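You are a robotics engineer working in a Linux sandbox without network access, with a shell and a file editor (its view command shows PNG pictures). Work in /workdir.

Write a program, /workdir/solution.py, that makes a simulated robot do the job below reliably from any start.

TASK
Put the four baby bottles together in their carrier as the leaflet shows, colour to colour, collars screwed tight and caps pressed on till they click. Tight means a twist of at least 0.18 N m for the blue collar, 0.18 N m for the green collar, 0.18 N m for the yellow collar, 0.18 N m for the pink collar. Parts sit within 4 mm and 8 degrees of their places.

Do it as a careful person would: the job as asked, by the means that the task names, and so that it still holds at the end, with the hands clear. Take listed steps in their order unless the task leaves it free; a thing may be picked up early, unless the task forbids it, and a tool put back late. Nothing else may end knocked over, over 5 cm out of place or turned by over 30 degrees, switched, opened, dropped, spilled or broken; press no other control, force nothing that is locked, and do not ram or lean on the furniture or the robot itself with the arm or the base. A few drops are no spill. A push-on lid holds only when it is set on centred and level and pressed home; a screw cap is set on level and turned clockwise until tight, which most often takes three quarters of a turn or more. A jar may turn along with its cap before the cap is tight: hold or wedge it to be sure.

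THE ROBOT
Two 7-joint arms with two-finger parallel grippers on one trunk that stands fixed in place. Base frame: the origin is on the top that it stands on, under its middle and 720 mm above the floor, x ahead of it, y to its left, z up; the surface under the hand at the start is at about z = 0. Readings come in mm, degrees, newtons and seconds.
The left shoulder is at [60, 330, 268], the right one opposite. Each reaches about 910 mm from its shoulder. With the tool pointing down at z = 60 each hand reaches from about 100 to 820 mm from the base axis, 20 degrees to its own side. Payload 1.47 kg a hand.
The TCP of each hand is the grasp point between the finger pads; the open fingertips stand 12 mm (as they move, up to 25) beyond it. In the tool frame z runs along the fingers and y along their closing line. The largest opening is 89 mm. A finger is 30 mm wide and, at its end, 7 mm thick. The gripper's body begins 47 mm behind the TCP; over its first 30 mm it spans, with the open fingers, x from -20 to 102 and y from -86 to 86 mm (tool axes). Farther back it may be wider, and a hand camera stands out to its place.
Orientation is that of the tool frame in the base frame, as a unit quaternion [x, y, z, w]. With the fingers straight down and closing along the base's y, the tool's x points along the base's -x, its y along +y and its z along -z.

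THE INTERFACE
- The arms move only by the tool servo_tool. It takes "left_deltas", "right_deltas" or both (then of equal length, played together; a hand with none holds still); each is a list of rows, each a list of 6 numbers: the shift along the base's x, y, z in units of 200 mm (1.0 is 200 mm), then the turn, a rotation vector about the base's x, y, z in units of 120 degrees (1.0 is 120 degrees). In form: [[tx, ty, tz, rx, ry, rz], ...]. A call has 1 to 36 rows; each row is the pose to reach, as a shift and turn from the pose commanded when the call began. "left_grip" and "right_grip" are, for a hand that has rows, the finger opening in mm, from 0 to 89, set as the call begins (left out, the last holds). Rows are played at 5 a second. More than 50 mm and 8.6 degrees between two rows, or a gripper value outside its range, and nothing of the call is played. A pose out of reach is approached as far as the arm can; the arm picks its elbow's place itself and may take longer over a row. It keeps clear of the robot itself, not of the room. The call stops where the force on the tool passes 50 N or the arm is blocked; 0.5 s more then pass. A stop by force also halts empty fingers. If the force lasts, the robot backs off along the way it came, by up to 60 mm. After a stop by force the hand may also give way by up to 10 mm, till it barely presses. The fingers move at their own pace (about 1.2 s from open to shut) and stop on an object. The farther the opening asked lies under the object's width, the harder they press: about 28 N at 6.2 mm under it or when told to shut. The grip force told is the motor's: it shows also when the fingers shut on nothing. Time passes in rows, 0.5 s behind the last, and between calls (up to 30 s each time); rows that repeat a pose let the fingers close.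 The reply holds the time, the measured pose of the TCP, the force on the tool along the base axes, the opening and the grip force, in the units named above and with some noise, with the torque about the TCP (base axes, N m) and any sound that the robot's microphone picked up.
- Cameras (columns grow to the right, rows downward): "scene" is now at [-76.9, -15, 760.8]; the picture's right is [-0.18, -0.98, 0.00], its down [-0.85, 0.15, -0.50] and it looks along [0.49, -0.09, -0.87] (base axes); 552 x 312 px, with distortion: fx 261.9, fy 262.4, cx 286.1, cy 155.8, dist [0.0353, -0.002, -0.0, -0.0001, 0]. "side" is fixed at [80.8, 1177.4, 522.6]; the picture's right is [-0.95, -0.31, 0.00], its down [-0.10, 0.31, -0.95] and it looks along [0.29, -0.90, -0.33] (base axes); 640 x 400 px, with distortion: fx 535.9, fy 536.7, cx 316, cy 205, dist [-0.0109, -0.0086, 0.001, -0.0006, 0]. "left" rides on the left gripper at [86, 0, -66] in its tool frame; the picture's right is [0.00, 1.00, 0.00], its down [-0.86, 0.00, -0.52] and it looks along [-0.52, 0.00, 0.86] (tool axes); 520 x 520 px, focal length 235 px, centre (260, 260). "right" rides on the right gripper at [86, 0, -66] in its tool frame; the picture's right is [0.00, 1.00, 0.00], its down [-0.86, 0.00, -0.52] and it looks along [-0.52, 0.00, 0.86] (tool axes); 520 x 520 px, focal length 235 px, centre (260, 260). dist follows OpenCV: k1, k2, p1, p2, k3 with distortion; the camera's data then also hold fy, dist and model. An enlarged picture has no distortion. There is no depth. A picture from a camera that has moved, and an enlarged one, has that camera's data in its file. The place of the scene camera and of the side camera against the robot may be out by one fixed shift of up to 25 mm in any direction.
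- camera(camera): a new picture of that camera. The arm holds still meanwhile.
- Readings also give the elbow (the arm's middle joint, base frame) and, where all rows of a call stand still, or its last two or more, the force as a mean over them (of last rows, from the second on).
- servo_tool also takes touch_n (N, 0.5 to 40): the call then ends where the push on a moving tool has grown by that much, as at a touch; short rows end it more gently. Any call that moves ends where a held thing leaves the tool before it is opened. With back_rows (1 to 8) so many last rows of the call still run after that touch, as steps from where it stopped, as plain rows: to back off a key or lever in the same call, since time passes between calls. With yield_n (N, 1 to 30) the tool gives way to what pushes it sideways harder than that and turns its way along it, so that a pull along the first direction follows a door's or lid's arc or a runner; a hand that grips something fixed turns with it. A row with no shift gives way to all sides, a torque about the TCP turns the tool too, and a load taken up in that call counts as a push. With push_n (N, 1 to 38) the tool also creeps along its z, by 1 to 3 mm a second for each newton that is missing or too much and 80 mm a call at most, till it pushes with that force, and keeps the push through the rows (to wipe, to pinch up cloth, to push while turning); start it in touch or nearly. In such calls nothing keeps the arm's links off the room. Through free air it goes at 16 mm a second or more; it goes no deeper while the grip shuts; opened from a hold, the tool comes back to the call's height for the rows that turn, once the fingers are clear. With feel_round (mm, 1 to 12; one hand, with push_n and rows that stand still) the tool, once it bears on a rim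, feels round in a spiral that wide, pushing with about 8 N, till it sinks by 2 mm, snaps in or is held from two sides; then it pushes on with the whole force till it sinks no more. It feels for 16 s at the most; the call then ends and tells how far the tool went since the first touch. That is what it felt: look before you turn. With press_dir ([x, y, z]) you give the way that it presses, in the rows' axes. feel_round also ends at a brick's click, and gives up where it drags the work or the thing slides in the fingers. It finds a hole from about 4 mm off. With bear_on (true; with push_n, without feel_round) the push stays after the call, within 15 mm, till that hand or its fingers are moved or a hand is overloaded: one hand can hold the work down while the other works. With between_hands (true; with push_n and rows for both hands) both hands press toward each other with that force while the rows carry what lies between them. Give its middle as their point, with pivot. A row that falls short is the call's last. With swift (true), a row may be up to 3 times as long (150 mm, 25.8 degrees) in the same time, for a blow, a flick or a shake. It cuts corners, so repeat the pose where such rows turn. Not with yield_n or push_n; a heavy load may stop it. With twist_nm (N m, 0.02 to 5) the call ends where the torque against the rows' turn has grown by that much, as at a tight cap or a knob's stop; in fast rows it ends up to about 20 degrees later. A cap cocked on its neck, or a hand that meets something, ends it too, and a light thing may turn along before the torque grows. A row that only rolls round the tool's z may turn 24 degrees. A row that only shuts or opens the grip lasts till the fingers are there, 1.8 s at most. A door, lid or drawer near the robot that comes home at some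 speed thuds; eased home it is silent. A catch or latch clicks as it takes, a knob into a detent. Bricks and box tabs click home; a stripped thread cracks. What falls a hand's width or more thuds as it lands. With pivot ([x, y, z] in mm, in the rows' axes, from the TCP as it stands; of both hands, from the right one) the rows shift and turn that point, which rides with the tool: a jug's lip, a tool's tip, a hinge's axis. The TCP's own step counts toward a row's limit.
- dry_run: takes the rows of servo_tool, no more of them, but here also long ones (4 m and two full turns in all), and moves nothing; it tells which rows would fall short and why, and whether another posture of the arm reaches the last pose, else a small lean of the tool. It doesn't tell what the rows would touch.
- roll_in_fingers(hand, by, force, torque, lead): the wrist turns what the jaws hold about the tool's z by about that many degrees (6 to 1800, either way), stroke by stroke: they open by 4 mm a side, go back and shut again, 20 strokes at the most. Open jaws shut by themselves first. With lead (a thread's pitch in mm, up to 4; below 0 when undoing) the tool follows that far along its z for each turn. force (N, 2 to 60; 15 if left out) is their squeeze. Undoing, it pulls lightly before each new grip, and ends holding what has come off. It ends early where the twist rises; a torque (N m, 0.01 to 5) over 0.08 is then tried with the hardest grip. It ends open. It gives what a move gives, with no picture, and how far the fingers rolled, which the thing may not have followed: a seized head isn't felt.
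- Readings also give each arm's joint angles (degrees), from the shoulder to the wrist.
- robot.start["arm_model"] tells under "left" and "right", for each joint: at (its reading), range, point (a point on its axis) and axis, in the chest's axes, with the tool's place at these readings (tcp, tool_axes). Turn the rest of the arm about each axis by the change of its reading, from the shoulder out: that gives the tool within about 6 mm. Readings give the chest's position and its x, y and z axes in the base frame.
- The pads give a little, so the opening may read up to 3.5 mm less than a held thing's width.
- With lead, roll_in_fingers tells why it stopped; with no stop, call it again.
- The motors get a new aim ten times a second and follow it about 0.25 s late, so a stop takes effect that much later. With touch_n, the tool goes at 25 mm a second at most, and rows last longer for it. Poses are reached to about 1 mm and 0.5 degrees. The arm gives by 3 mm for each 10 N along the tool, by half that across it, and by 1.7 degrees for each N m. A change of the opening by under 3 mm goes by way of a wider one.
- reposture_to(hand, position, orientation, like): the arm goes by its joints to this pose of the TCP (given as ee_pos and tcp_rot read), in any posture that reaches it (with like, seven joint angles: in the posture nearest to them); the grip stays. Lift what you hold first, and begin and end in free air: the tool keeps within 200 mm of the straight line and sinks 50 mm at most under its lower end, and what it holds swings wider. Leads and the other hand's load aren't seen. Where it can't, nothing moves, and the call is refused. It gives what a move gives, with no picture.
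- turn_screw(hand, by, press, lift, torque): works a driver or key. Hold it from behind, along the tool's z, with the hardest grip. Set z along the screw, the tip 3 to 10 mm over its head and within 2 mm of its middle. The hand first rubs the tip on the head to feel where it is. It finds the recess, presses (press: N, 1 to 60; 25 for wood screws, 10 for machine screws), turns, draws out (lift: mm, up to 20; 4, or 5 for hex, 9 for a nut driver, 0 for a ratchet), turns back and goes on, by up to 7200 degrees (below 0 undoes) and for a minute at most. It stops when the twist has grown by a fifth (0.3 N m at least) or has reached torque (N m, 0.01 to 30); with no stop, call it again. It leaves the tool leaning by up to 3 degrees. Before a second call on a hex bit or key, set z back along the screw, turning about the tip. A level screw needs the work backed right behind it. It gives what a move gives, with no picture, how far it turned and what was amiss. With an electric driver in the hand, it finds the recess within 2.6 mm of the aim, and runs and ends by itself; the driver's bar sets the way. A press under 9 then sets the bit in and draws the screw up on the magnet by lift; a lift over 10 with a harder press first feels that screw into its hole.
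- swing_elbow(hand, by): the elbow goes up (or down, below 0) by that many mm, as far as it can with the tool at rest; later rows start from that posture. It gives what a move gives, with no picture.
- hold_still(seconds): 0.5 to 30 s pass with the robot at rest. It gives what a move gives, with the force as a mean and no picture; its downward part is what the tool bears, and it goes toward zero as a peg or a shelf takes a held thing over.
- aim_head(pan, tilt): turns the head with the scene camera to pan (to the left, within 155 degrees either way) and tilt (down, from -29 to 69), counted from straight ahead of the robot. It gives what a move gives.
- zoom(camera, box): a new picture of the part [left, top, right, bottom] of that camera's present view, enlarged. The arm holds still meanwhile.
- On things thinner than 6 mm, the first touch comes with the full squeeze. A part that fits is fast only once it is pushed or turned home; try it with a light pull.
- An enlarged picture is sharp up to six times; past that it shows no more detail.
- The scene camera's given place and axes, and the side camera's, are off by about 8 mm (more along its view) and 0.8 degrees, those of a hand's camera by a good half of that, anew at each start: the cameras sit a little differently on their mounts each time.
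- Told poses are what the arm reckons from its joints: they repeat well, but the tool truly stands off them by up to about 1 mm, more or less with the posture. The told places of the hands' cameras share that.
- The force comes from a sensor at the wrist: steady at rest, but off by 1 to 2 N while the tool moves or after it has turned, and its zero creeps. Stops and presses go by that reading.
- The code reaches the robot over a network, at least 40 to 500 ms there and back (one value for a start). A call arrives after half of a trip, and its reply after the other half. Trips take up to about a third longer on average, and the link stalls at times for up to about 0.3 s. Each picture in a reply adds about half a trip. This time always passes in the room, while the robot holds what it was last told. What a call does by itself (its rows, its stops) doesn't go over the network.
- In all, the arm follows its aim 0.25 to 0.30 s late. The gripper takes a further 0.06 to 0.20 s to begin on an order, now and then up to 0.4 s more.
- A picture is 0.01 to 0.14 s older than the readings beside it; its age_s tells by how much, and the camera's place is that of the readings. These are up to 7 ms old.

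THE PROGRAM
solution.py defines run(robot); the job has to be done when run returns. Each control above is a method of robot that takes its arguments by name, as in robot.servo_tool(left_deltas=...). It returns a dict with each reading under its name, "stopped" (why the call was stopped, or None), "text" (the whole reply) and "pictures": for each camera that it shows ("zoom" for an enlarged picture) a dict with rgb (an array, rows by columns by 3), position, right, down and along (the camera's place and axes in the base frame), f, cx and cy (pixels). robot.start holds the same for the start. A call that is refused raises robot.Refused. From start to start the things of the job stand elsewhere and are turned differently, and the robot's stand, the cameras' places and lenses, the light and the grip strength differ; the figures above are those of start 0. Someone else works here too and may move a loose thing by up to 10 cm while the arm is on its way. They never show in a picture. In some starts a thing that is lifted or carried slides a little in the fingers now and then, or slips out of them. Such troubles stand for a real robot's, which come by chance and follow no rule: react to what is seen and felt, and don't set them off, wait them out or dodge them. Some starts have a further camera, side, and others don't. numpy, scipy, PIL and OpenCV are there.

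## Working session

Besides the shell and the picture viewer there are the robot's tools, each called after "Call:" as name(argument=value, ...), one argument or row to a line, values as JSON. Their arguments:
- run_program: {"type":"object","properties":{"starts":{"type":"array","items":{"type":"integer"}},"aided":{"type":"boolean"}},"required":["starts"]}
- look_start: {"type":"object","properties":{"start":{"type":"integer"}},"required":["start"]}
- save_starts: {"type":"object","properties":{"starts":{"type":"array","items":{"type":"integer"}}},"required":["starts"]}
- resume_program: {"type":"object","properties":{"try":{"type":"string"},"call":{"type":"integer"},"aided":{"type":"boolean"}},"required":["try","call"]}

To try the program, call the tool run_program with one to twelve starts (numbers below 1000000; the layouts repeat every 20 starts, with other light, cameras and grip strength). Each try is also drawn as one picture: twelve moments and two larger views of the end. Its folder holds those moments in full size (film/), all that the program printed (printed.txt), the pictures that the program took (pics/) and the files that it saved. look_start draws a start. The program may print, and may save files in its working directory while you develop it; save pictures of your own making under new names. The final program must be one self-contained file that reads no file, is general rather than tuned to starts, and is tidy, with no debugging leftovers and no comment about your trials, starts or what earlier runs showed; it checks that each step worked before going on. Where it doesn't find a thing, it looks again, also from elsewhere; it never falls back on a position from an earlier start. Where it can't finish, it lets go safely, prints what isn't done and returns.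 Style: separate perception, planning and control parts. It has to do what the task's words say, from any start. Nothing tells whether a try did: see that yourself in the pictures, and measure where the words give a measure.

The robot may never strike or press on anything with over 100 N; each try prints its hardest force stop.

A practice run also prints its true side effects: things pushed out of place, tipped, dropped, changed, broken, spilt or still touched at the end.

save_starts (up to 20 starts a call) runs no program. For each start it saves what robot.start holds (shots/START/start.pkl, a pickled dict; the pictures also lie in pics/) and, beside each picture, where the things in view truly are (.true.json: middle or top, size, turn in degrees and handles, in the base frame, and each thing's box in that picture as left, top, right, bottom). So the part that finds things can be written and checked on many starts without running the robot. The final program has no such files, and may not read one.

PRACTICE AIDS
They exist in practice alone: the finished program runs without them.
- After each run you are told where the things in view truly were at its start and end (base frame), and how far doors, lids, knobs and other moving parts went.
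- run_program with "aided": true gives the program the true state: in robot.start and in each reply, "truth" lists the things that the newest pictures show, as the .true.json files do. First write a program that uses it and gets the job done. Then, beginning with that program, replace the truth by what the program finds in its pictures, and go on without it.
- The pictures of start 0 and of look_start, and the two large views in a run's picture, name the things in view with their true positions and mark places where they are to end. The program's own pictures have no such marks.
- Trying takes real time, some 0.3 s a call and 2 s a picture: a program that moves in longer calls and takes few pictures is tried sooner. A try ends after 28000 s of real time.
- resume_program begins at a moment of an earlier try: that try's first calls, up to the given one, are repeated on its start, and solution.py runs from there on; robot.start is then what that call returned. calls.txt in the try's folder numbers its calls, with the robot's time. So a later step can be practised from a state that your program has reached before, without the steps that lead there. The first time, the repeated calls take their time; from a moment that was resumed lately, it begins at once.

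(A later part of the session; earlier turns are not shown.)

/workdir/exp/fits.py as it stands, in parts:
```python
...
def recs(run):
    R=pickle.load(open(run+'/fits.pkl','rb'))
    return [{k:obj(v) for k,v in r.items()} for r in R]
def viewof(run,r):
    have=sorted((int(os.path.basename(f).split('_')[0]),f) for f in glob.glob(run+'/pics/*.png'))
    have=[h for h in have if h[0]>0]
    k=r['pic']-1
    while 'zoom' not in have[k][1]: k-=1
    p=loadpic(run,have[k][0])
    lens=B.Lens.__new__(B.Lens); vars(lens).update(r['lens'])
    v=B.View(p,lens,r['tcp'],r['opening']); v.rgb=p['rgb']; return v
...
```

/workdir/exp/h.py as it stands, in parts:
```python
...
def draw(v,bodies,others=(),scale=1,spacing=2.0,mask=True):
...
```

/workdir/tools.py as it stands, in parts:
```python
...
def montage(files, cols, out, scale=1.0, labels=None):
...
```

Call:
run_program(
  starts=[0,1,3,5,9,10],
  aided=true,
)

```text
start 0: the program ran to its end; ended at 770 s after 493 calls; force stops 0; side effects: none; picture: runs/015_start0/film.png
truly, at the start (base frame, mm): bottle carrier middle [370.0, -70.0, 15.0], turned -90.0 degrees; blue baby bottle middle [433.0, 233.0, 63.0], turned -89.0 degrees; rubber teat middle [249.0, 60.0, 22.0], turned 76.0 degrees; green baby bottle middle [481.0, 27.0, 55.0], turned -108.0 degrees; rubber teat middle [351.0, 149.0, 30.0], turned 91.0 degrees; yellow baby bottle middle [618.0, 416.0, 55.0], turned -140.0 degrees; rubber teat middle [613.0, 254.0, 22.0], turned 170.0 degrees; pink baby bottle middle [526.0, 253.0, 55.0], turned 10.0 degrees; rubber teat middle [190.0, 335.0, 22.0], turned -169.0 degrees; blue collar middle [476.0, -314.0, 18.0], turned -9.0 degrees; blue bottle cap middle [578.0, -418.0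, 23.0], turned -44.0 degrees; green collar middle [363.0, -617.0, 10.0], turned -90.0 degrees; green bottle cap middle [470.0, -147.0, 23.0], turned -23.0 degrees; yellow collar middle [289.0, -463.0, 18.0], turned 90.0 degrees; yellow bottle cap middle [413.0, -395.0, 31.0], turned -31.0 degrees; pink collar middle [172.0, -232.0, 10.0], turned 49.0 degrees
truly, at the end (base frame, mm): bottle carrier middle [371.0, -69.0, 15.0], turned -90.0 degrees; blue baby bottle middle [373.0, 50.0, 63.0], turned -164.0 degrees; rubber teat middle [373.0, -189.0, 133.0], turned -32.0 degrees; green baby bottle middle [373.0, -30.0, 63.0], turned -142.0 degrees; rubber teat middle [374.0, -111.0, 133.0], turned 26.0 degrees; yellow baby bottle middle [374.0, -110.0, 63.0], turned 96.0 degrees; rubber teat middle [373.0, -30.0, 133.0], turned 0.0 degrees; pink baby bottle middle [373.0, -188.0, 63.0], turned -68.0 degrees; rubber teat middle [373.0, 50.0, 133.0], turned 100.0 degrees; blue collar middle [373.0, 50.0, 115.0], turned 172.0 degrees; blue bottle cap middle [373.0, 50.0, 141.0], turned 4.0 degrees; green collar middle [373.0, -30.0, 115.0], turned 140.0 degrees; green bottle cap middle [373.0, -30.0, 141.0], turned 1.0 degrees; yellow collar middle [374.0, -110.0, 115.0], turned 40.0 degrees; yellow bottle cap middle [374.0, -110.0, 141.0], turned 26.0 degrees; pink collar middle [373.0, -188.0, 115.0], turned 163.0 degrees
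Setback: the teat is not in the fingers, which stand at 0 mm.
Setback: the yellow collar is not in the fingers, which stand at 0 mm.
All four bottles are put together.
calls 493 pics 98 clock 770 real 1548 cpu 68 MB 384 cpus 2

start 1: the program ran to its end; ended at 793 s after 469 calls; force stops 0; side effects: none; picture: runs/015_start1/film.png
truly, at the start (base frame, mm): bottle carrier middle [370.0, 130.0, 15.0], turned -90.0 degrees; blue baby bottle middle [574.0, 514.0, 25.0], turned -90.0 degrees; rubber teat middle [380.0, 453.0, 30.0], turned 83.0 degrees; green baby bottle middle [495.0, 300.0, 55.0], turned 62.0 degrees; rubber teat middle [370.0, 371.0, 30.0], turned 83.0 degrees; yellow baby bottle middle [499.0, 552.0, 63.0], turned 33.0 degrees; rubber teat middle [184.0, 509.0, 22.0], turned -88.0 degrees; pink baby bottle middle [390.0, 536.0, 63.0], turned -97.0 degrees; rubber teat middle [220.0, 253.0, 22.0], turned -60.0 degrees; blue collar middle [575.0, -278.0, 10.0], turned -179.0 degrees; blue bottle cap middle [370.0, -107.0, 31.0], turned 90.0 degrees; green collar middle [481.0, 100.0, 10.0], turned 3.0 degrees; green bottle cap middle [334.0, -384.0, 23.0], turned 71.0 degrees; yellow collar middle [287.0, -273.0, 18.0], turned 90.0 degrees; yellow bottle cap middle [563.0, -121.0, 23.0], turned -5.0 degrees; pink collar middle [409.0, -258.0, 18.0], turned 148.0 degrees
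truly, at the end (base frame, mm): bottle carrier middle [371.0, 130.0, 15.0], turned -90.0 degrees; blue baby bottle middle [373.0, 251.0, 63.0], turned -132.0 degrees; rubber teat middle [372.0, 171.0, 133.0], turned -1.0 degrees; green baby bottle middle [373.0, 170.0, 63.0], turned -9.0 degrees; rubber teat middle [373.0, 89.0, 133.0], turned -8.0 degrees; yellow baby bottle middle [374.0, 90.0, 63.0], turned -49.0 degrees; rubber teat middle [374.0, 250.0, 133.0], turned 170.0 degrees; pink baby bottle middle [373.0, 11.0, 63.0], turned 142.0 degrees; rubber teat middle [374.0, 11.0, 133.0], turned -121.0 degrees; blue collar middle [373.0, 251.0, 115.0], turned -8.0 degrees; blue bottle cap middle [373.0, 251.0, 141.0], turned 111.0 degrees; green collar middle [373.0, 170.0, 115.0], turned 148.0 degrees; green bottle cap middle [373.0, 170.0, 141.0], turned 138.0 degrees; yellow collar middle [374.0, 90.0, 115.0], turned -91.0 degrees; yellow bottle cap middle [374.0, 90.0, 141.0], turned 35.0 degrees; pink collar middle [373.0, 11.0, 115.0], turned -45.0 degrees
All four bottles are put together.
calls 469 pics 92 clock 793 real 1618 cpu 60 MB 382 cpus 2

start 3: the program ran to its end; ended at 737 s after 439 calls; force stops 0; side effects: none; picture: runs/015_start3/film.png
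truly, at the start (base frame, mm): bottle carrier middle [370.0, 30.0, 15.0], turned -90.0 degrees; blue baby bottle middle [482.0, 120.0, 55.0], turned 23.0 degrees; rubber teat middle [271.0, 179.0, 22.0], turned -64.0 degrees; green baby bottle middle [483.0, -2.0, 55.0], turned -117.0 degrees; rubber teat middle [616.0, 329.0, 22.0], turned 52.0 degrees; yellow baby bottle middle [460.0, 395.0, 63.0], turned 23.0 degrees; rubber teat middle [466.0, 262.0, 30.0], turned 49.0 degrees; pink baby bottle middle [370.0, 433.0, 63.0], turned -90.0 degrees; rubber teat middle [131.0, 161.0, 22.0], turned -73.0 degrees; blue collar middle [176.0, -176.0, 10.0], turned 90.0 degrees; blue bottle cap middle [302.0, -476.0, 23.0], turned 6.0 degrees; green collar middle [446.0, -313.0, 18.0], turned -77.0 degrees; green bottle cap middle [418.0, -221.0, 31.0], turned 45.0 degrees; yellow collar middle [255.0, -89.0, 10.0], turned 0.0 degrees; yellow bottle cap middle [456.0, -430.0, 27.0], turned 2.0 degrees; pink collar middle [601.0, -289.0, 10.0], turned 21.0 degrees
truly, at the end (base frame, mm): bottle carrier middle [370.0, 31.0, 15.0], turned -90.0 degrees; blue baby bottle middle [374.0, 151.0, 63.0], turned -10.0 degrees; rubber teat middle [375.0, -90.0, 133.0], turned 172.0 degrees; green baby bottle middle [374.0, 71.0, 63.0], turned -148.0 degrees; rubber teat middle [375.0, 151.0, 133.0], turned -94.0 degrees; yellow baby bottle middle [374.0, -9.0, 63.0], turned -49.0 degrees; rubber teat middle [375.0, -9.0, 133.0], turned -8.0 degrees; pink baby bottle middle [374.0, -89.0, 63.0], turned 167.0 degrees; rubber teat middle [374.0, 70.0, 133.0], turned -79.0 degrees; blue collar middle [374.0, 151.0, 115.0], turned -116.0 degrees; blue bottle cap middle [374.0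, 151.0, 141.0], turned 86.0 degrees; green collar middle [374.0, 71.0, 115.0], turned 102.0 degrees; green bottle cap middle [374.0, 71.0, 141.0], turned 78.0 degrees; yellow collar middle [374.0, -9.0, 115.0], turned 61.0 degrees; yellow bottle cap middle [374.0, -9.0, 141.0], turned 74.0 degrees; pink collar middle [374.0, -89.0, 115.0], turned 134.0 degrees
All four bottles are put together.
calls 439 pics 87 clock 736 real 1525 cpu 54 MB 379 cpus 2

start 5: the program ran to its end; ended at 1103 s after 633 calls; force stops 3, the hardest at 50 N; side effects: none; picture: runs/015_start5/film.png
truly, at the start (base frame, mm): bottle carrier middle [374.0, -59.0, 15.0], turned -95.0 degrees; blue baby bottle middle [623.0, 265.0, 55.0], turned -87.0 degrees; rubber teat middle [241.0, 62.0, 22.0], turned 21.0 degrees; green baby bottle middle [487.0, -69.0, 55.0], turned -38.0 degrees; rubber teat middle [532.0, 263.0, 22.0], turned -109.0 degrees; yellow baby bottle middle [440.0, 298.0, 63.0], turned -145.0 degrees; rubber teat middle [100.0, 187.0, 22.0], turned 137.0 degrees; pink baby bottle middle [362.0, 331.0, 63.0], turned -89.0 degrees; rubber teat middle [495.0, 65.0, 22.0], turned 79.0 degrees; blue collar middle [287.0, -307.0, 18.0], turned 90.0 degrees; blue bottle cap middle [417.0, -313.0, 31.0], turned -60.0 degrees; green collar middle [504.0, -403.0, 14.0], turned -14.0 degrees; green bottle cap middle [526.0, -316.0, 23.0], turned -61.0 degrees; yellow collar middle [287.0, -473.0, 18.0], turned 90.0 degrees; yellow bottle cap middle [206.0, -275.0, 23.0], turned 79.0 degrees; pink collar middle [365.0, -440.0, 18.0], turned -101.0 degrees
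truly, at the end (base frame, mm): bottle carrier middle [374.0, -59.0, 15.0], turned -95.0 degrees; blue baby bottle middle [387.0, 61.0, 63.0], turned -168.0 degrees; rubber teat middle [368.0, -178.0, 133.0], turned -28.0 degrees; green baby bottle middle [381.0, -19.0, 63.0], turned -66.0 degrees; rubber teat middle [382.0, -20.0, 133.0], turned 177.0 degrees; yellow baby bottle middle [374.0, -99.0, 63.0], turned 128.0 degrees; rubber teat middle [388.0, 61.0, 133.0], turned 132.0 degrees; pink baby bottle middle [367.0, -178.0, 63.0], turned 176.0 degrees; rubber teat middle [374.0, -100.0, 133.0], turned 42.0 degrees; blue collar middle [387.0, 61.0, 115.0], turned -99.0 degrees; blue bottle cap middle [387.0, 61.0, 141.0], turned -17.0 degrees; green collar middle [381.0, -19.0, 115.0], turned 173.0 degrees; green bottle cap middle [381.0, -19.0, 141.0], turned -13.0 degrees; yellow collar middle [374.0, -99.0, 115.0], turned -65.0 degrees; yellow bottle cap middle [374.0, -99.0, 141.0], turned 126.0 degrees; pink collar middle [367.0, -178.0, 115.0], turned 76.0 degrees
Setback: the pink cap is not in the fingers, which stand at 0 mm.
Setback: the cap does not go into its place on the pink bottle.
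Setback: the cap does not go into its place on the pink bottle.
Setback: the cap does not go into its place on the pink bottle.
ABORTED by the development limits
calls 633 pics 133 clock 1103 real 2213 cpu 81 MB 378 cpus 2

start 9: the program ran to its end; ended at 928 s after 497 calls; force stops 0; side effects: none; picture: runs/015_start9/film.png
truly, at the start (base frame, mm): bottle carrier middle [353.0, 16.0, 15.0], turned -88.0 degrees; blue baby bottle middle [567.0, 325.0, 25.0], turned -97.0 degrees; rubber teat middle [370.0, 350.0, 30.0], turned 90.0 degrees; green baby bottle middle [536.0, 228.0, 56.0], turned 50.0 degrees; rubber teat middle [233.0, 163.0, 22.0], turned -66.0 degrees; yellow baby bottle middle [559.0, 543.0, 55.0], turned 148.0 degrees; rubber teat middle [153.0, 249.0, 22.0], turned 60.0 degrees; pink baby bottle middle [370.0, 433.0, 63.0], turned -90.0 degrees; rubber teat middle [474.0, 40.0, 22.0], turned -7.0 degrees; blue collar middle [160.0, -154.0, 10.0], turned -3.0 degrees; blue bottle cap middle [305.0, -486.0, 23.0], turned -150.0 degrees; green collar middle [370.0, -373.0, 18.0], turned 90.0 degrees; green bottle cap middle [581.0, -332.0, 23.0], turned -29.0 degrees; yellow collar middle [287.0, -373.0, 18.0], turned 90.0 degrees; yellow bottle cap middle [395.0, -233.0, 31.0], turned -86.0 degrees; pink collar middle [582.0, -236.0, 10.0], turned -96.0 degrees
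truly, at the end (base frame, mm): bottle carrier middle [354.0, 16.0, 15.0], turned -88.0 degrees; blue baby bottle middle [353.0, 137.0, 63.0], turned 85.0 degrees; rubber teat middle [354.0, 137.0, 133.0], turned 5.0 degrees; green baby bottle middle [355.0, 56.0, 63.0], turned -31.0 degrees; rubber teat middle [359.0, -24.0, 133.0], turned -102.0 degrees; yellow baby bottle middle [359.0, -23.0, 63.0], turned 41.0 degrees; rubber teat middle [355.0, 56.0, 133.0], turned 27.0 degrees; pink baby bottle middle [360.0, -103.0, 63.0], turned 108.0 degrees; rubber teat middle [360.0, -102.0, 133.0], turned -120.0 degrees; blue collar middle [353.0, 137.0, 115.0], turned 46.0 degrees; blue bottle cap middle [353.0, 137.0, 141.0], turned -60.0 degrees; green collar middle [355.0, 56.0, 115.0], turned -58.0 degrees; green bottle cap middle [355.0, 56.0, 141.0], turned 36.0 degrees; yellow collar middle [359.0, -23.0, 115.0], turned -84.0 degrees; yellow bottle cap middle [359.0, -23.0, 141.0], turned -62.0 degrees; pink collar middle [360.0, -103.0, 115.0], turned 0.0 degrees
Setback: the blue bottle is not in the fingers, which stand at 0 mm.
All four bottles are put together.
calls 497 pics 97 clock 928 real 1744 cpu 90 MB 373 cpus 2

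start 10: the program ran to its end; ended at 1103 s after 603 calls; force stops 0; side effects: none; picture: runs/015_start10/film.png
truly, at the start (base frame, mm): bottle carrier middle [365.0, -70.0, 15.0], turned -89.0 degrees; blue baby bottle middle [485.0, 66.0, 55.0], turned 39.0 degrees; rubber teat middle [180.0, 203.0, 22.0], turned 164.0 degrees; green baby bottle middle [471.0, -180.0, 55.0], turned -154.0 degrees; rubber teat middle [641.0, 259.0, 22.0], turned -38.0 degrees; yellow baby bottle middle [480.0, 346.0, 63.0], turned -89.0 degrees; rubber teat middle [527.0, 182.0, 18.0], turned -92.0 degrees; pink baby bottle middle [370.0, 333.0, 63.0], turned -90.0 degrees; rubber teat middle [216.0, 67.0, 22.0], turned 125.0 degrees; blue collar middle [287.0, -307.0, 18.0], turned 90.0 degrees; blue bottle cap middle [358.0, -391.0, 31.0], turned 153.0 degrees; green collar middle [418.0, -288.0, 18.0], turned -49.0 degrees; green bottle cap middle [464.0, -29.0, 23.0], turned 61.0 degrees; yellow collar middle [256.0, -205.0, 10.0], turned -52.0 degrees; yellow bottle cap middle [439.0, -490.0, 31.0], turned 68.0 degrees; pink collar middle [443.0, -584.0, 11.0], turned 85.0 degrees
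truly, at the end (base frame, mm): bottle carrier middle [365.0, -70.0, 15.0], turned -89.0 degrees; blue baby bottle middle [366.0, 51.0, 63.0], turned 22.0 degrees; rubber teat middle [369.0, -112.0, 133.0], turned 152.0 degrees; green baby bottle middle [367.0, -31.0, 63.0], turned -122.0 degrees; rubber teat middle [368.0, -32.0, 133.0], turned -171.0 degrees; yellow baby bottle middle [369.0, -111.0, 63.0], turned -154.0 degrees; rubber teat middle [522.0, 447.0, 12.0], turned -109.0 degrees; pink baby bottle middle [370.0, -190.0, 63.0], turned -145.0 degrees; rubber teat middle [371.0, -192.0, 133.0], turned 117.0 degrees; blue collar middle [287.0, -307.0, 18.0], turned 90.0 degrees; blue bottle cap middle [358.0, -391.0, 31.0], turned 153.0 degrees; green collar middle [418.0, -288.0, 18.0], turned -49.0 degrees; green bottle cap middle [464.0, -29.0, 23.0], turned 61.0 degrees; yellow collar middle [256.0, -205.0, 10.0], turned -52.0 degrees; yellow bottle cap middle [439.0, -490.0, 31.0], turned 68.0 degrees; pink collar middle [443.0, -584.0, 11.0], turned 85.0 degrees
Setback: the teat for the blue bottle is not to be got hold of.
Setback: the teat for the blue bottle is not to be got hold of.
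ABORTED by the development limits
calls 603 pics 138 clock 1103 real 1835 cpu 176 MB 382 cpus 2
```

```bash
cd /workdir; n=$(grep -n "fit ('cap', 'pink')" runs/015_start5/log.txt | head -1 | cut -d: -f1); sed -n "$n,+75p" runs/015_start5/log.txt | grep -v "zoom\|camera" | sed -e 's/ q \[[^]]*\]//' | cut -c1-185
```

```text
#420 [790] fit ('cap', 'pink')
#420 [790] next_transfer -> right pink cap [ 357.2 -544.6   23.6] t1.4  lean 0 cost 0.0 open 63 goal [ 367.2 -179.5  142.5] t0
#422 [796]    r 18 {'right_grip': 63.0}  [ 357.3 -542.1   98.9] [149.   1.   0.] F [0.1, 0.6, -0.6] Mz 0.0 w 62.8 
#424 [796] close snug 0.50 score 0.92/94 pink cap [ 357.9 -544.9   23.5] t0.4  moved [ 0.7 -0.4 -0. ]
#425 [798]    r 2 {}  [ 358.1 -544.3   89.5] [149.   0.   0.] F [0.1, 0.6, -0.5] Mz 0.01 w 62.8 
#426 [802]    r 8 {'touch_n': 5}  [ 357.9 -545.4   33.8] [149.  -0.  -0.] F [-0.1, -0.1, -0.1] Mz 0.0 w 62.8 
#427 [804]    r 1 {'right_grip': 0.0}  [ 358.1 -545.5   34. ] [149.  -0.  -0.] F [-0.2, -0.1, 0.4] Mz 0.0 w 48.8 
#428 [805]    r 3 {}  [ 357.9 -545.2   58.8] [149.  -0.  -0.] F [0.1, 0.2, 0.1] Mz -0.01 w 48.8 
#430 [810]    r 19 {}  [ 368.8 -272.4  170.2] [-166.    0.    1.] F [1.0, 0.4, 1.9] Mz -0.03 w 0.0 stopped in row 15: the held thing left the tool
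#430 [810] MISHAP the pink cap is not in the fingers, which stand at 0 mm
#431 [812]    r 1 {'right_grip': 61.44}  [ 367.6 -273.5  168.5] [-166.    0.    0.] F [0.3, 0.0, 0.2] Mz 0.0 w 61.2 
#432 [813]    r 3 {}  [ 367.3 -273.8  233.9] [-166.    0.    0.] F [0.1, -0.1, -0.1] Mz -0.01 w 61.2 
#432 [813] search [('cap', 'pink')] [ 368.8 -272.4  170.2]
#434 [815]    r 3 {'right_grip': 88.0}  [ 408.5 -264.6  249.1] [-170.   -0.   -0.] F [0.0, -0.3, -0.2] Mz -0.01 w 88.5 
#435 [815] _find -> 1 views, gone [] 0.73 pink cap [ 266.2 -365.7   31. ] t0.9 
#435 [815] search -> [] pink cap [ 266.2 -365.7   31. ] t0.9 
#435 [815] fit ('cap', 'pink')
#435 [815] next_transfer -> right pink cap [ 266.2 -365.7   31. ] t0.9  lean -10 cost 1.1 open 63 goal [ 367.2 -179.5  142.5] t0
#437 [820]    r 9 {'right_grip': 63.0}  [ 276.8 -365.3  108.7] [176.   1. -10.] F [0.1, -0.1, 0.0] Mz -0.01 w 63.2 
#439 [820] close snug 0.34 score 0.84/96 pink cap [ 275.8 -361.1   41.7] t10.7  moved [ 9.6  4.6 10.7]
#439 [820] next_transfer -> right pink cap [ 275.8 -361.1   41.7] t10.7  lean 0 cost 0.3 open 63 goal [ 367.2 -179.5  142.5] t0
#441 [823]    r 3 {'right_grip': 63.0}  [ 290.  -364.9  115.9] [167.   0. -10.] F [0.2, -0.3, 0.1] Mz -0.02 w 63.2 
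#443 [823] close snug 0.35 score 0.82/90 pink cap [ 277.  -361.8   42.2] t13.2  moved [ 1.2 -0.7  0.6]
#444 [826]    r 2 {}  [ 291.7 -365.9  106. ] [167.  -1. -13.] F [0.3, -0.2, 0.2] Mz -0.01 w 63.2 
#445 [829]    r 8 {'touch_n': 5}  [ 278.8 -362.5   53.2] [167.  -1. -13.] F [-0.5, 0.5, -0.2] Mz 0.01 w 63.2 
#446 [831]    r 1 {'right_grip': 0.0}  [ 278.9 -362.6   53.3] [167.  -1. -13.] F [-0.5, 0.0, 0.2] Mz 0.01 w 50.5 
#447 [833]    r 3 {}  [ 278.7 -362.5   76.9] [167.  -1. -13.] F [-0.3, 0.2, -0.5] Mz 0.0 w 50.5 
#449 [837]    r 13 {}  [ 367.4 -179.1  205.6] [-150.   -0.    0.] F [-0.7, 0.4, -0.3] Mz 0.0 w 50.5 
#450 [837] close snug 0.32 score 0.66/67 pink cap [ 367.4 -178.3  191. ] t8.3  moved [-0.   0.8 -3.9]
#450 [837] examine_held -> True origin [-2.9 -0.  37.3] lean 8.2 roll -1.7
#450 [837] examine_seat -> 0.43 carrier [377.7 -58.8   0. ] 85.2 pink bottle [ 367.4 -178.    63. ] t0.0 ERR [0.4 1.  0. ] tilt 0
#452 [840]    r 3 {}  [ 366.3 -180.3  208.9] [-150.   -2.    8.] F [0.0, 0.1, -0.2] Mz 0.01 w 50.5 
#453 [840] close snug 0.32 score 0.67/65 pink cap [ 368.2 -178.8  194.5] t1.9  moved [ 0.3 -0.7 -0.1]
#453 [840] examine_held -> True origin [-3.1  0.  37.4] lean 8.5 roll 0.1
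#453 [840] examine_seat -> 0.35 carrier [377.6 -58.7   0. ] 85.1 pink bottle [ 367.2 -178.1   63. ] t0.0 ERR [0.2 0.9 0. ] tilt 0
#454 [843]    r 2 {}  [ 365.  -179.4  204.1] [-150.    0.    9.] F [-0.1, 0.3, 0.1] Mz 0.01 w 50.5 
#455 [844]    r 11 {'touch_n': 5}  [ 365.1 -179.   202.7] [-150.    0.    9.] F [-0.5, -0.1, 0.4] Mz -0.01 w 50.5 stopped in row 2: touch
#456 [845]    r 2 {}  [ 364.8 -179.9  208.8] [-150.    0.    8.] F [-0.3, -0.2, -0.2] Mz 0.0 w 50.5 
#458 [847]    r 2 {}  [ 365.  -179.   208.7] [-150.    0.    9.] F [-0.4, -0.1, 0.3] Mz -0.01 w 50.5 
#459 [847] close snug 0.31 score 0.67/65 pink cap [ 367.3 -177.8  194.6] t0.3  moved [0.2 0.1 0.3]
#459 [847] examine_held -> True origin [-2.9 -0.  37.1] lean 8.6 roll 0.3
#459 [847] examine_seat -> 0.36 carrier [377.9 -58.7   0. ] 85.1 pink bottle [ 367.5 -178.1   63. ] t0.0 ERR [0.5 0.9 0. ] tilt 0
#460 [850]    r 2 {}  [ 363.4 -180.   203.8] [-150.    0.    9.] F [-0.2, -0.1, -0.4] Mz -0.01 w 50.5 
#461 [851]    r 11 {'touch_n': 5}  [ 364.1 -179.9  202.1] [-150.    0.    9.] F [0.0, 0.6, 0.2] Mz 0.0 w 50.5 stopped in row 2: touch
#462 [852]    r 2 {}  [ 363.4 -180.1  208.7] [-150.    1.    9.] F [0.1, 0.1, 0.0] Mz 0.01 w 50.5 
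#464 [854]    r 2 {}  [ 364.6 -179.3  208.5] [-150.    0.    9.] F [0.0, 0.0, 0.0] Mz 0.02 w 50.5 
#465 [854] close snug 0.31 score 0.66/66 pink cap [ 366.7 -178.2  193.9] t0.4  moved [-0.3 -0.2 -0.4]
#465 [854] examine_held -> True origin [-3.1  0.  37.5] lean 8.2 roll 0.1
#465 [854] examine_seat -> 0.35 carrier [377.9 -58.6   0. ] 85.1 pink bottle [ 367.4 -178.    63. ] t0.0 ERR [0.4 1.  0. ] tilt 0
#466 [857]    r 2 {}  [ 367.  -178.8  204.2] [-150.    0.    8.] F [0.1, 0.3, 0.0] Mz 0.0 w 50.5 
#467 [858]    r 11 {'touch_n': 5}  [ 367.7 -177.9  203.8] [-150.    0.    8.] F [-0.4, 0.1, 0.7] Mz 0.0 w 50.5 stopped in row 3: touch
#468 [859]    r 2 {}  [ 365.9 -179.   209. ] [-150.    0.    8.] F [-0.4, 0.0, -0.1] Mz -0.01 w 50.5 
#470 [861]    r 2 {}  [ 365.9 -179.   208.9] [-150.    0.    8.] F [-0.3, -0.2, 0.1] Mz -0.01 w 50.5 
#471 [861] close snug 0.31 score 0.67/65 pink cap [ 368.2 -177.6  194.9] t0.5  moved [0.3 0.4 0.6]
#471 [861] examine_held -> True origin [-2.9 -0.1 37. ] lean 8.9 roll 0.1
#471 [861] examine_seat -> 0.36 carrier [378.  -58.7   0. ] 85.1 pink bottle [ 367.6 -178.1   63. ] t0.0 ERR [0.6 0.9 0. ] tilt 0
#472 [864]    r 2 {}  [ 365.5 -181.4  203.1] [-150.    0.    9.] F [-0.3, -0.1, 0.0] Mz 0.0 w 50.5 
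#473 [865]    r 11 {'touch_n': 5}  [ 366.1 -180.5  203.3] [-150.    0.    9.] F [0.4, 0.4, 1.2] Mz -0.01 w 50.5 stopped in row 3: touch
#474 [866]    r 2 {}  [ 365.9 -181.3  208.2] [-150.    0.    9.] F [-0.1, 0.2, -0.6] Mz -0.01 w 50.5 
#476 [868]    r 2 {}  [ 364.2 -179.3  208.1] [-150.   -0.    9.] F [0.5, 0.0, -0.1] Mz 0.01 w 50.5 
#477 [868] close snug 0.30 score 0.66/65 pink cap [ 365.8 -178.3  192.9] t0.8  moved [-0.7 -0.4 -1.2]
#477 [868] examine_held -> False origin [-2.9 -0.1 37. ] lean 8.9 roll 0.1
#477 [868] examine_seat -> 0.36 carrier [377.8 -58.5   0. ] 85.1 pink bottle [ 367.4 -177.9   63. ] t0.0 ERR [0.4 1.1 0. ] tilt 0
```

View /workdir/runs/015_start1/film.png

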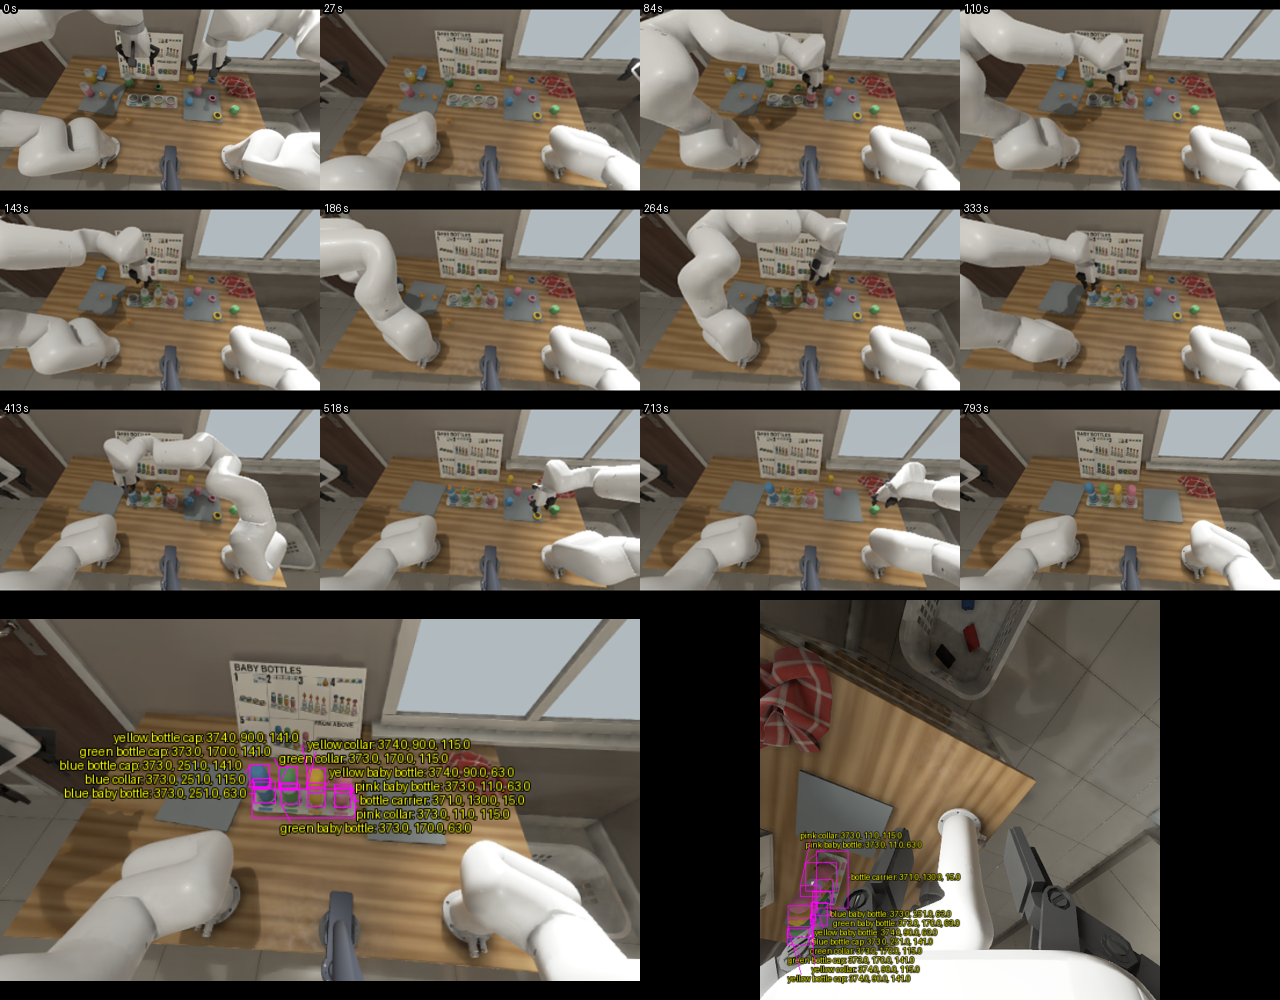

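```bash
cd /workdir; cat > exp/show.py <<'EOF'
from fits import *
from built import *
run=sys.argv[1]; ns=list(map(int,sys.argv[2:])); ims=[]; lab=[]
for r in recs(run):
    if r['n'] in ns:
        v=viewof(run,r); ims.append(draw(v,[r['result']],r['others'],spacing=2.5)); lab.append(f"{r['n']} t{r['result'].tilt:.0f}")
tools.montage(ims[:12],4,'view/a.png',0.7,lab)
EOF
python exp/show.py runs/015_start5 439 443 450 459; grep -n "next_transfer\|MISHAP\|close snug\|_find\|search" runs/015_start10/log.txt | sed -n '26,75p' | cut -d: -f2- | cut -c1-175
```

```text
#138 [216] next_transfer -> left teat [522.4 183.8  23.9] t11.8 ERR [-4.6  1.8  5.9] tilt 85 lean -10 cost 3.6 open 40 goal [ 368.5 -110.1  132.8] t0
#144 [236] close snug 0.28 score 0.79/74 teat [523.8 185.6  24.3] t32.3 ERR [-3.2  3.6  6.3] tilt 85 moved [1.4 1.7 0.4]
#144 [236] _find -> 2 views, gone [] 0.54 teat [510.6 191.1  21.9] t177.3 ERR [-16.4   9.1   3.9] tilt 85
#144 [236] close snug 0.28 score 0.63/69 teat [517.9 186.4   7.3] t175.3 ERR [ -9.1   4.4 -10.7] tilt 85 moved [  7.4  -4.6 -14.6]
#144 [236] next_transfer -> left teat [510.6 191.1  21.9] t177.3 ERR [-16.4   9.1   3.9] tilt 85 lean 135 cost 0.8 open 49 goal [408.  564.   17.5] t90
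#148 [249] close snug 0.28 score 0.51/81 teat [517.8 178.1  25.1] t14.7 ERR [-9.2 -3.9  7.1] tilt 85 moved [  7.2 -13.    3.2]
#148 [249] _find -> 2 views, gone [] 0.77 teat [527.9 181.7  18.6] t85.4 ERR [ 0.9 -0.3  0.6] tilt 85
#148 [249] close snug 0.43 score 0.80/72 teat [527.4 182.5  18.1] t85.6 ERR [0.4 0.5 0.1] tilt 85 moved [-0.5  0.7 -0.6]
#148 [249] next_transfer -> left teat [527.4 182.5  18.6] t85.6 ERR [0.4 0.5 0.6] tilt 85 lean 110 cost 1.1 open 49 goal [528.  444.   17.5] t90
#152 [260] close snug 0.41 score 0.73/75 teat [528.  182.5  19.7] t85.3 ERR [1.  0.5 1.7] tilt 85 moved [0.6 0.1 1.2]
#159 [273] close snug 0.44 score 0.78/59 teat [528.3 443.7  46.6] t90.8 ERR [-0.7 -0.3  0.6] tilt 90 moved [-0.2  0.1 -0.7]
#163 [279] next_transfer -> left teat [180.3 203.1  22.1] t1.2 ERR [0.3 0.1 0.1] tilt 0 lean -20 cost 0.8 open 40 goal [ 368.5 -110.1  132.8] t0
#168 [291] close snug 0.42 score 0.57/76 teat [180.6 202.4  22.1] t0.5 ERR [ 0.6 -0.6  0.1] tilt 0 moved [ 0.3 -0.7 -0. ]
#175 [303] close snug 0.41 score 0.82/53 teat [ 367.1 -108.6  160.8] t1.3 ERR [-0.9  1.4 -1.2] tilt 0 moved [-1.2  1.8 -1.5]
#180 [309] close snug 0.44 score 0.74/75 teat [ 369.2 -111.9  133. ] t0.3 ERR [ 0.2  0.1 -0. ] tilt 0 moved [ 0.7 -1.5  0.2]
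#180 [309] next_transfer -> left teat [639.9 259.   22.1] t1.1 ERR [-1.1 -0.   0.1] tilt 0 lean 0 cost 0.4 open 40 goal [367.1 -29.9 132.9] t0
#184 [316] close snug 0.45 score 0.62/54 teat [641.  259.6  23.1] t0.4 ERR [-0.   0.6  1.1] tilt 0 moved [1.1 0.6 1. ]
#191 [329] close snug 0.46 score 0.83/45 teat [365.9 -28.3 159.4] t0.6 ERR [-1.1  0.7 -1.6] tilt 1 moved [-1.5  1.4 -3.9]
#196 [335] close snug 0.43 score 0.84/55 teat [367.7 -31.5 131.9] t0.2 ERR [-0.3  0.5 -1.1] tilt 0 moved [ 0.4 -0.7 -1. ]
#196 [335] next_transfer -> left teat [528.3 444.2  17.8] t89.9 ERR [6.3 1.2 5.8] tilt 112 lean 90 cost 2.8 open 49 goal [528.  444.   17.5] t90
#200 [343] close snug 0.42 score 0.70/77 teat [521.7 443.   12.6] t112.5 ERR [-0.3  0.   0.6] tilt 112 moved [-6.6 -1.2 -5.2]
#200 [343] next_transfer -> left teat [521.7 443.   12.6] t112.5 ERR [-0.3  0.   0.6] tilt 112 lean 90 cost 0.6 open 49 goal [528.  444.   17.5] t90
#204 [348] close snug 0.44 score 0.67/78 teat [521.2 442.9  12.5] t112.1 ERR [-0.8 -0.1  0.5] tilt 112 moved [-0.5 -0.1 -0.1]
#212 [366] close snug 0.46 score 0.81/60 teat [528.4 444.   45.4] t89.9 ERR [-1.6  0.   0.4] tilt 90 moved [ 0.3 -0.1 -1.3]
#216 [373] next_transfer -> left teat [527.7 443.8  17.9] t89.9 ERR [ -2.3  -0.2 -27.1] tilt 90 lean 90 cost 2.8 open 49 goal [528.  444.   17.5] t90
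#224 [390] close snug 0.34 score 0.62/78 teat [519.9 437.4  18.3] t88.0 ERR [-2.1 -1.6  6.3] tilt 112 moved [-7.8 -6.4  0.4]
#224 [390] next_transfer -> left teat [519.9 437.4  18.3] t88.0 ERR [-2.1 -1.6  6.3] tilt 112 lean 90 cost 2.8 open 49 goal [528.  444.   17.5] t90
#228 [394] close snug 0.42 score 0.70/80 teat [521.7 438.6  13.1] t112.8 ERR [-0.3 -0.4  1.1] tilt 112 moved [ 1.7  1.2 -5.2]
#228 [394] next_transfer -> left teat [521.7 438.6  13.1] t112.8 ERR [-0.3 -0.4  1.1] tilt 112 lean 90 cost 0.6 open 49 goal [528.  444.   17.5] t90
#233 [408] close snug 0.46 score 0.72/79 teat [521.3 439.4  12. ] t112.5 ERR [-0.7  0.4  0. ] tilt 112 moved [-0.4  0.8 -1.1]
#240 [417] close snug 0.45 score 0.80/58 teat [528.5 444.5  47.2] t89.8 ERR [-1.5  0.5  0.2] tilt 90 moved [ 1.   0.2 -0.6]
#244 [423] next_transfer -> left teat [528.5 443.9  17.9] t89.9 ERR [ -1.5  -0.1 -29.1] tilt 90 lean 90 cost 2.8 open 49 goal [528.  444.   17.5] t90
#251 [432] close snug 0.42 score 0.75/77 teat [522.5 444.8  12.4] t112.8 ERR [-0.5 -0.2  0.4] tilt 112 moved [-6.   0.9 -5.5]
#251 [432] next_transfer -> left teat [522.5 444.8  12.4] t112.8 ERR [-0.5 -0.2  0.4] tilt 112 lean 90 cost 0.6 open 49 goal [528.  444.   17.5] t90
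#259 [449] close snug 0.45 score 0.68/78 teat [522.1 444.6  12.2] t112.6 ERR [-0.9 -0.4  0.2] tilt 112 moved [-0.4 -0.2 -0.2]
#267 [467] close snug 0.45 score 0.83/67 teat [527.1 443.8  47.5] t88.4 ERR [-0.9 -0.2  0.5] tilt 89 moved [-0.9 -0.4 -0.3]
#271 [474] next_transfer -> left teat [528.3 443.3  18. ] t89.9 ERR [  0.3  -0.7 -29. ] tilt 89 lean 90 cost 2.8 open 49 goal [528.  444.   17.5] t90
#279 [491] close snug 0.43 score 0.71/77 teat [522.1 440.8  12.7] t112.5 ERR [-0.9 -0.2  0.7] tilt 112 moved [-6.2 -2.5 -5.3]
#279 [491] next_transfer -> left teat [522.1 440.8  12.7] t112.5 ERR [-0.9 -0.2  0.7] tilt 112 lean 90 cost 0.6 open 49 goal [528.  444.   17.5] t90
#284 [506] close snug 0.45 score 0.70/82 teat [521.8 441.   12.2] t112.3 ERR [-1.2 -0.   0.2] tilt 112 moved [-0.4  0.2 -0.5]
#291 [515] close snug 0.45 score 0.82/60 teat [528.1 443.9  46.5] t90.0 ERR [-0.9 -0.1  0.5] tilt 90 moved [-0.   0.  -0.7]
#295 [521] next_transfer -> left teat [528.1 443.9  17.8] t90.1 ERR [ -0.9  -0.1 -28.2] tilt 90 lean 90 cost 2.8 open 49 goal [528.  444.   17.5] t90
#303 [538] close snug 0.42 score 0.68/75 teat [521.7 441.2  12.8] t112.4 ERR [-0.3 -0.8  0.8] tilt 112 moved [-6.4 -2.7 -5. ]
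#303 [538] next_transfer -> left teat [521.7 441.2  12.8] t112.4 ERR [-0.3 -0.8  0.8] tilt 112 lean 90 cost 0.6 open 49 goal [528.  444.   17.5] t90
#308 [553] close snug 0.46 score 0.70/80 teat [521.2 441.8  12.3] t112.2 ERR [-0.8 -0.2  0.3] tilt 112 moved [-0.6  0.6 -0.6]
#315 [562] close snug 0.46 score 0.79/58 teat [528.9 444.2  46.8] t89.6 ERR [-1.1  0.2 -0.2] tilt 90 moved [ 0.7  0.3 -0.5]
#319 [568] next_transfer -> left teat [527.4 444.   17.5] t90.1 ERR [ -2.6  -0.  -29.5] tilt 90 lean 90 cost 2.8 open 49 goal [528.  444.   17.5] t90
#327 [585] close snug 0.42 score 0.70/76 teat [520.8 443.4  13.3] t112.8 ERR [-1.2 -0.6  1.3] tilt 112 moved [-6.6 -0.6 -4.2]
#327 [585] MISHAP the teat for the blue bottle is not to be got hold of
#329 [588] search [] [545.2 425.4  98.7]
```

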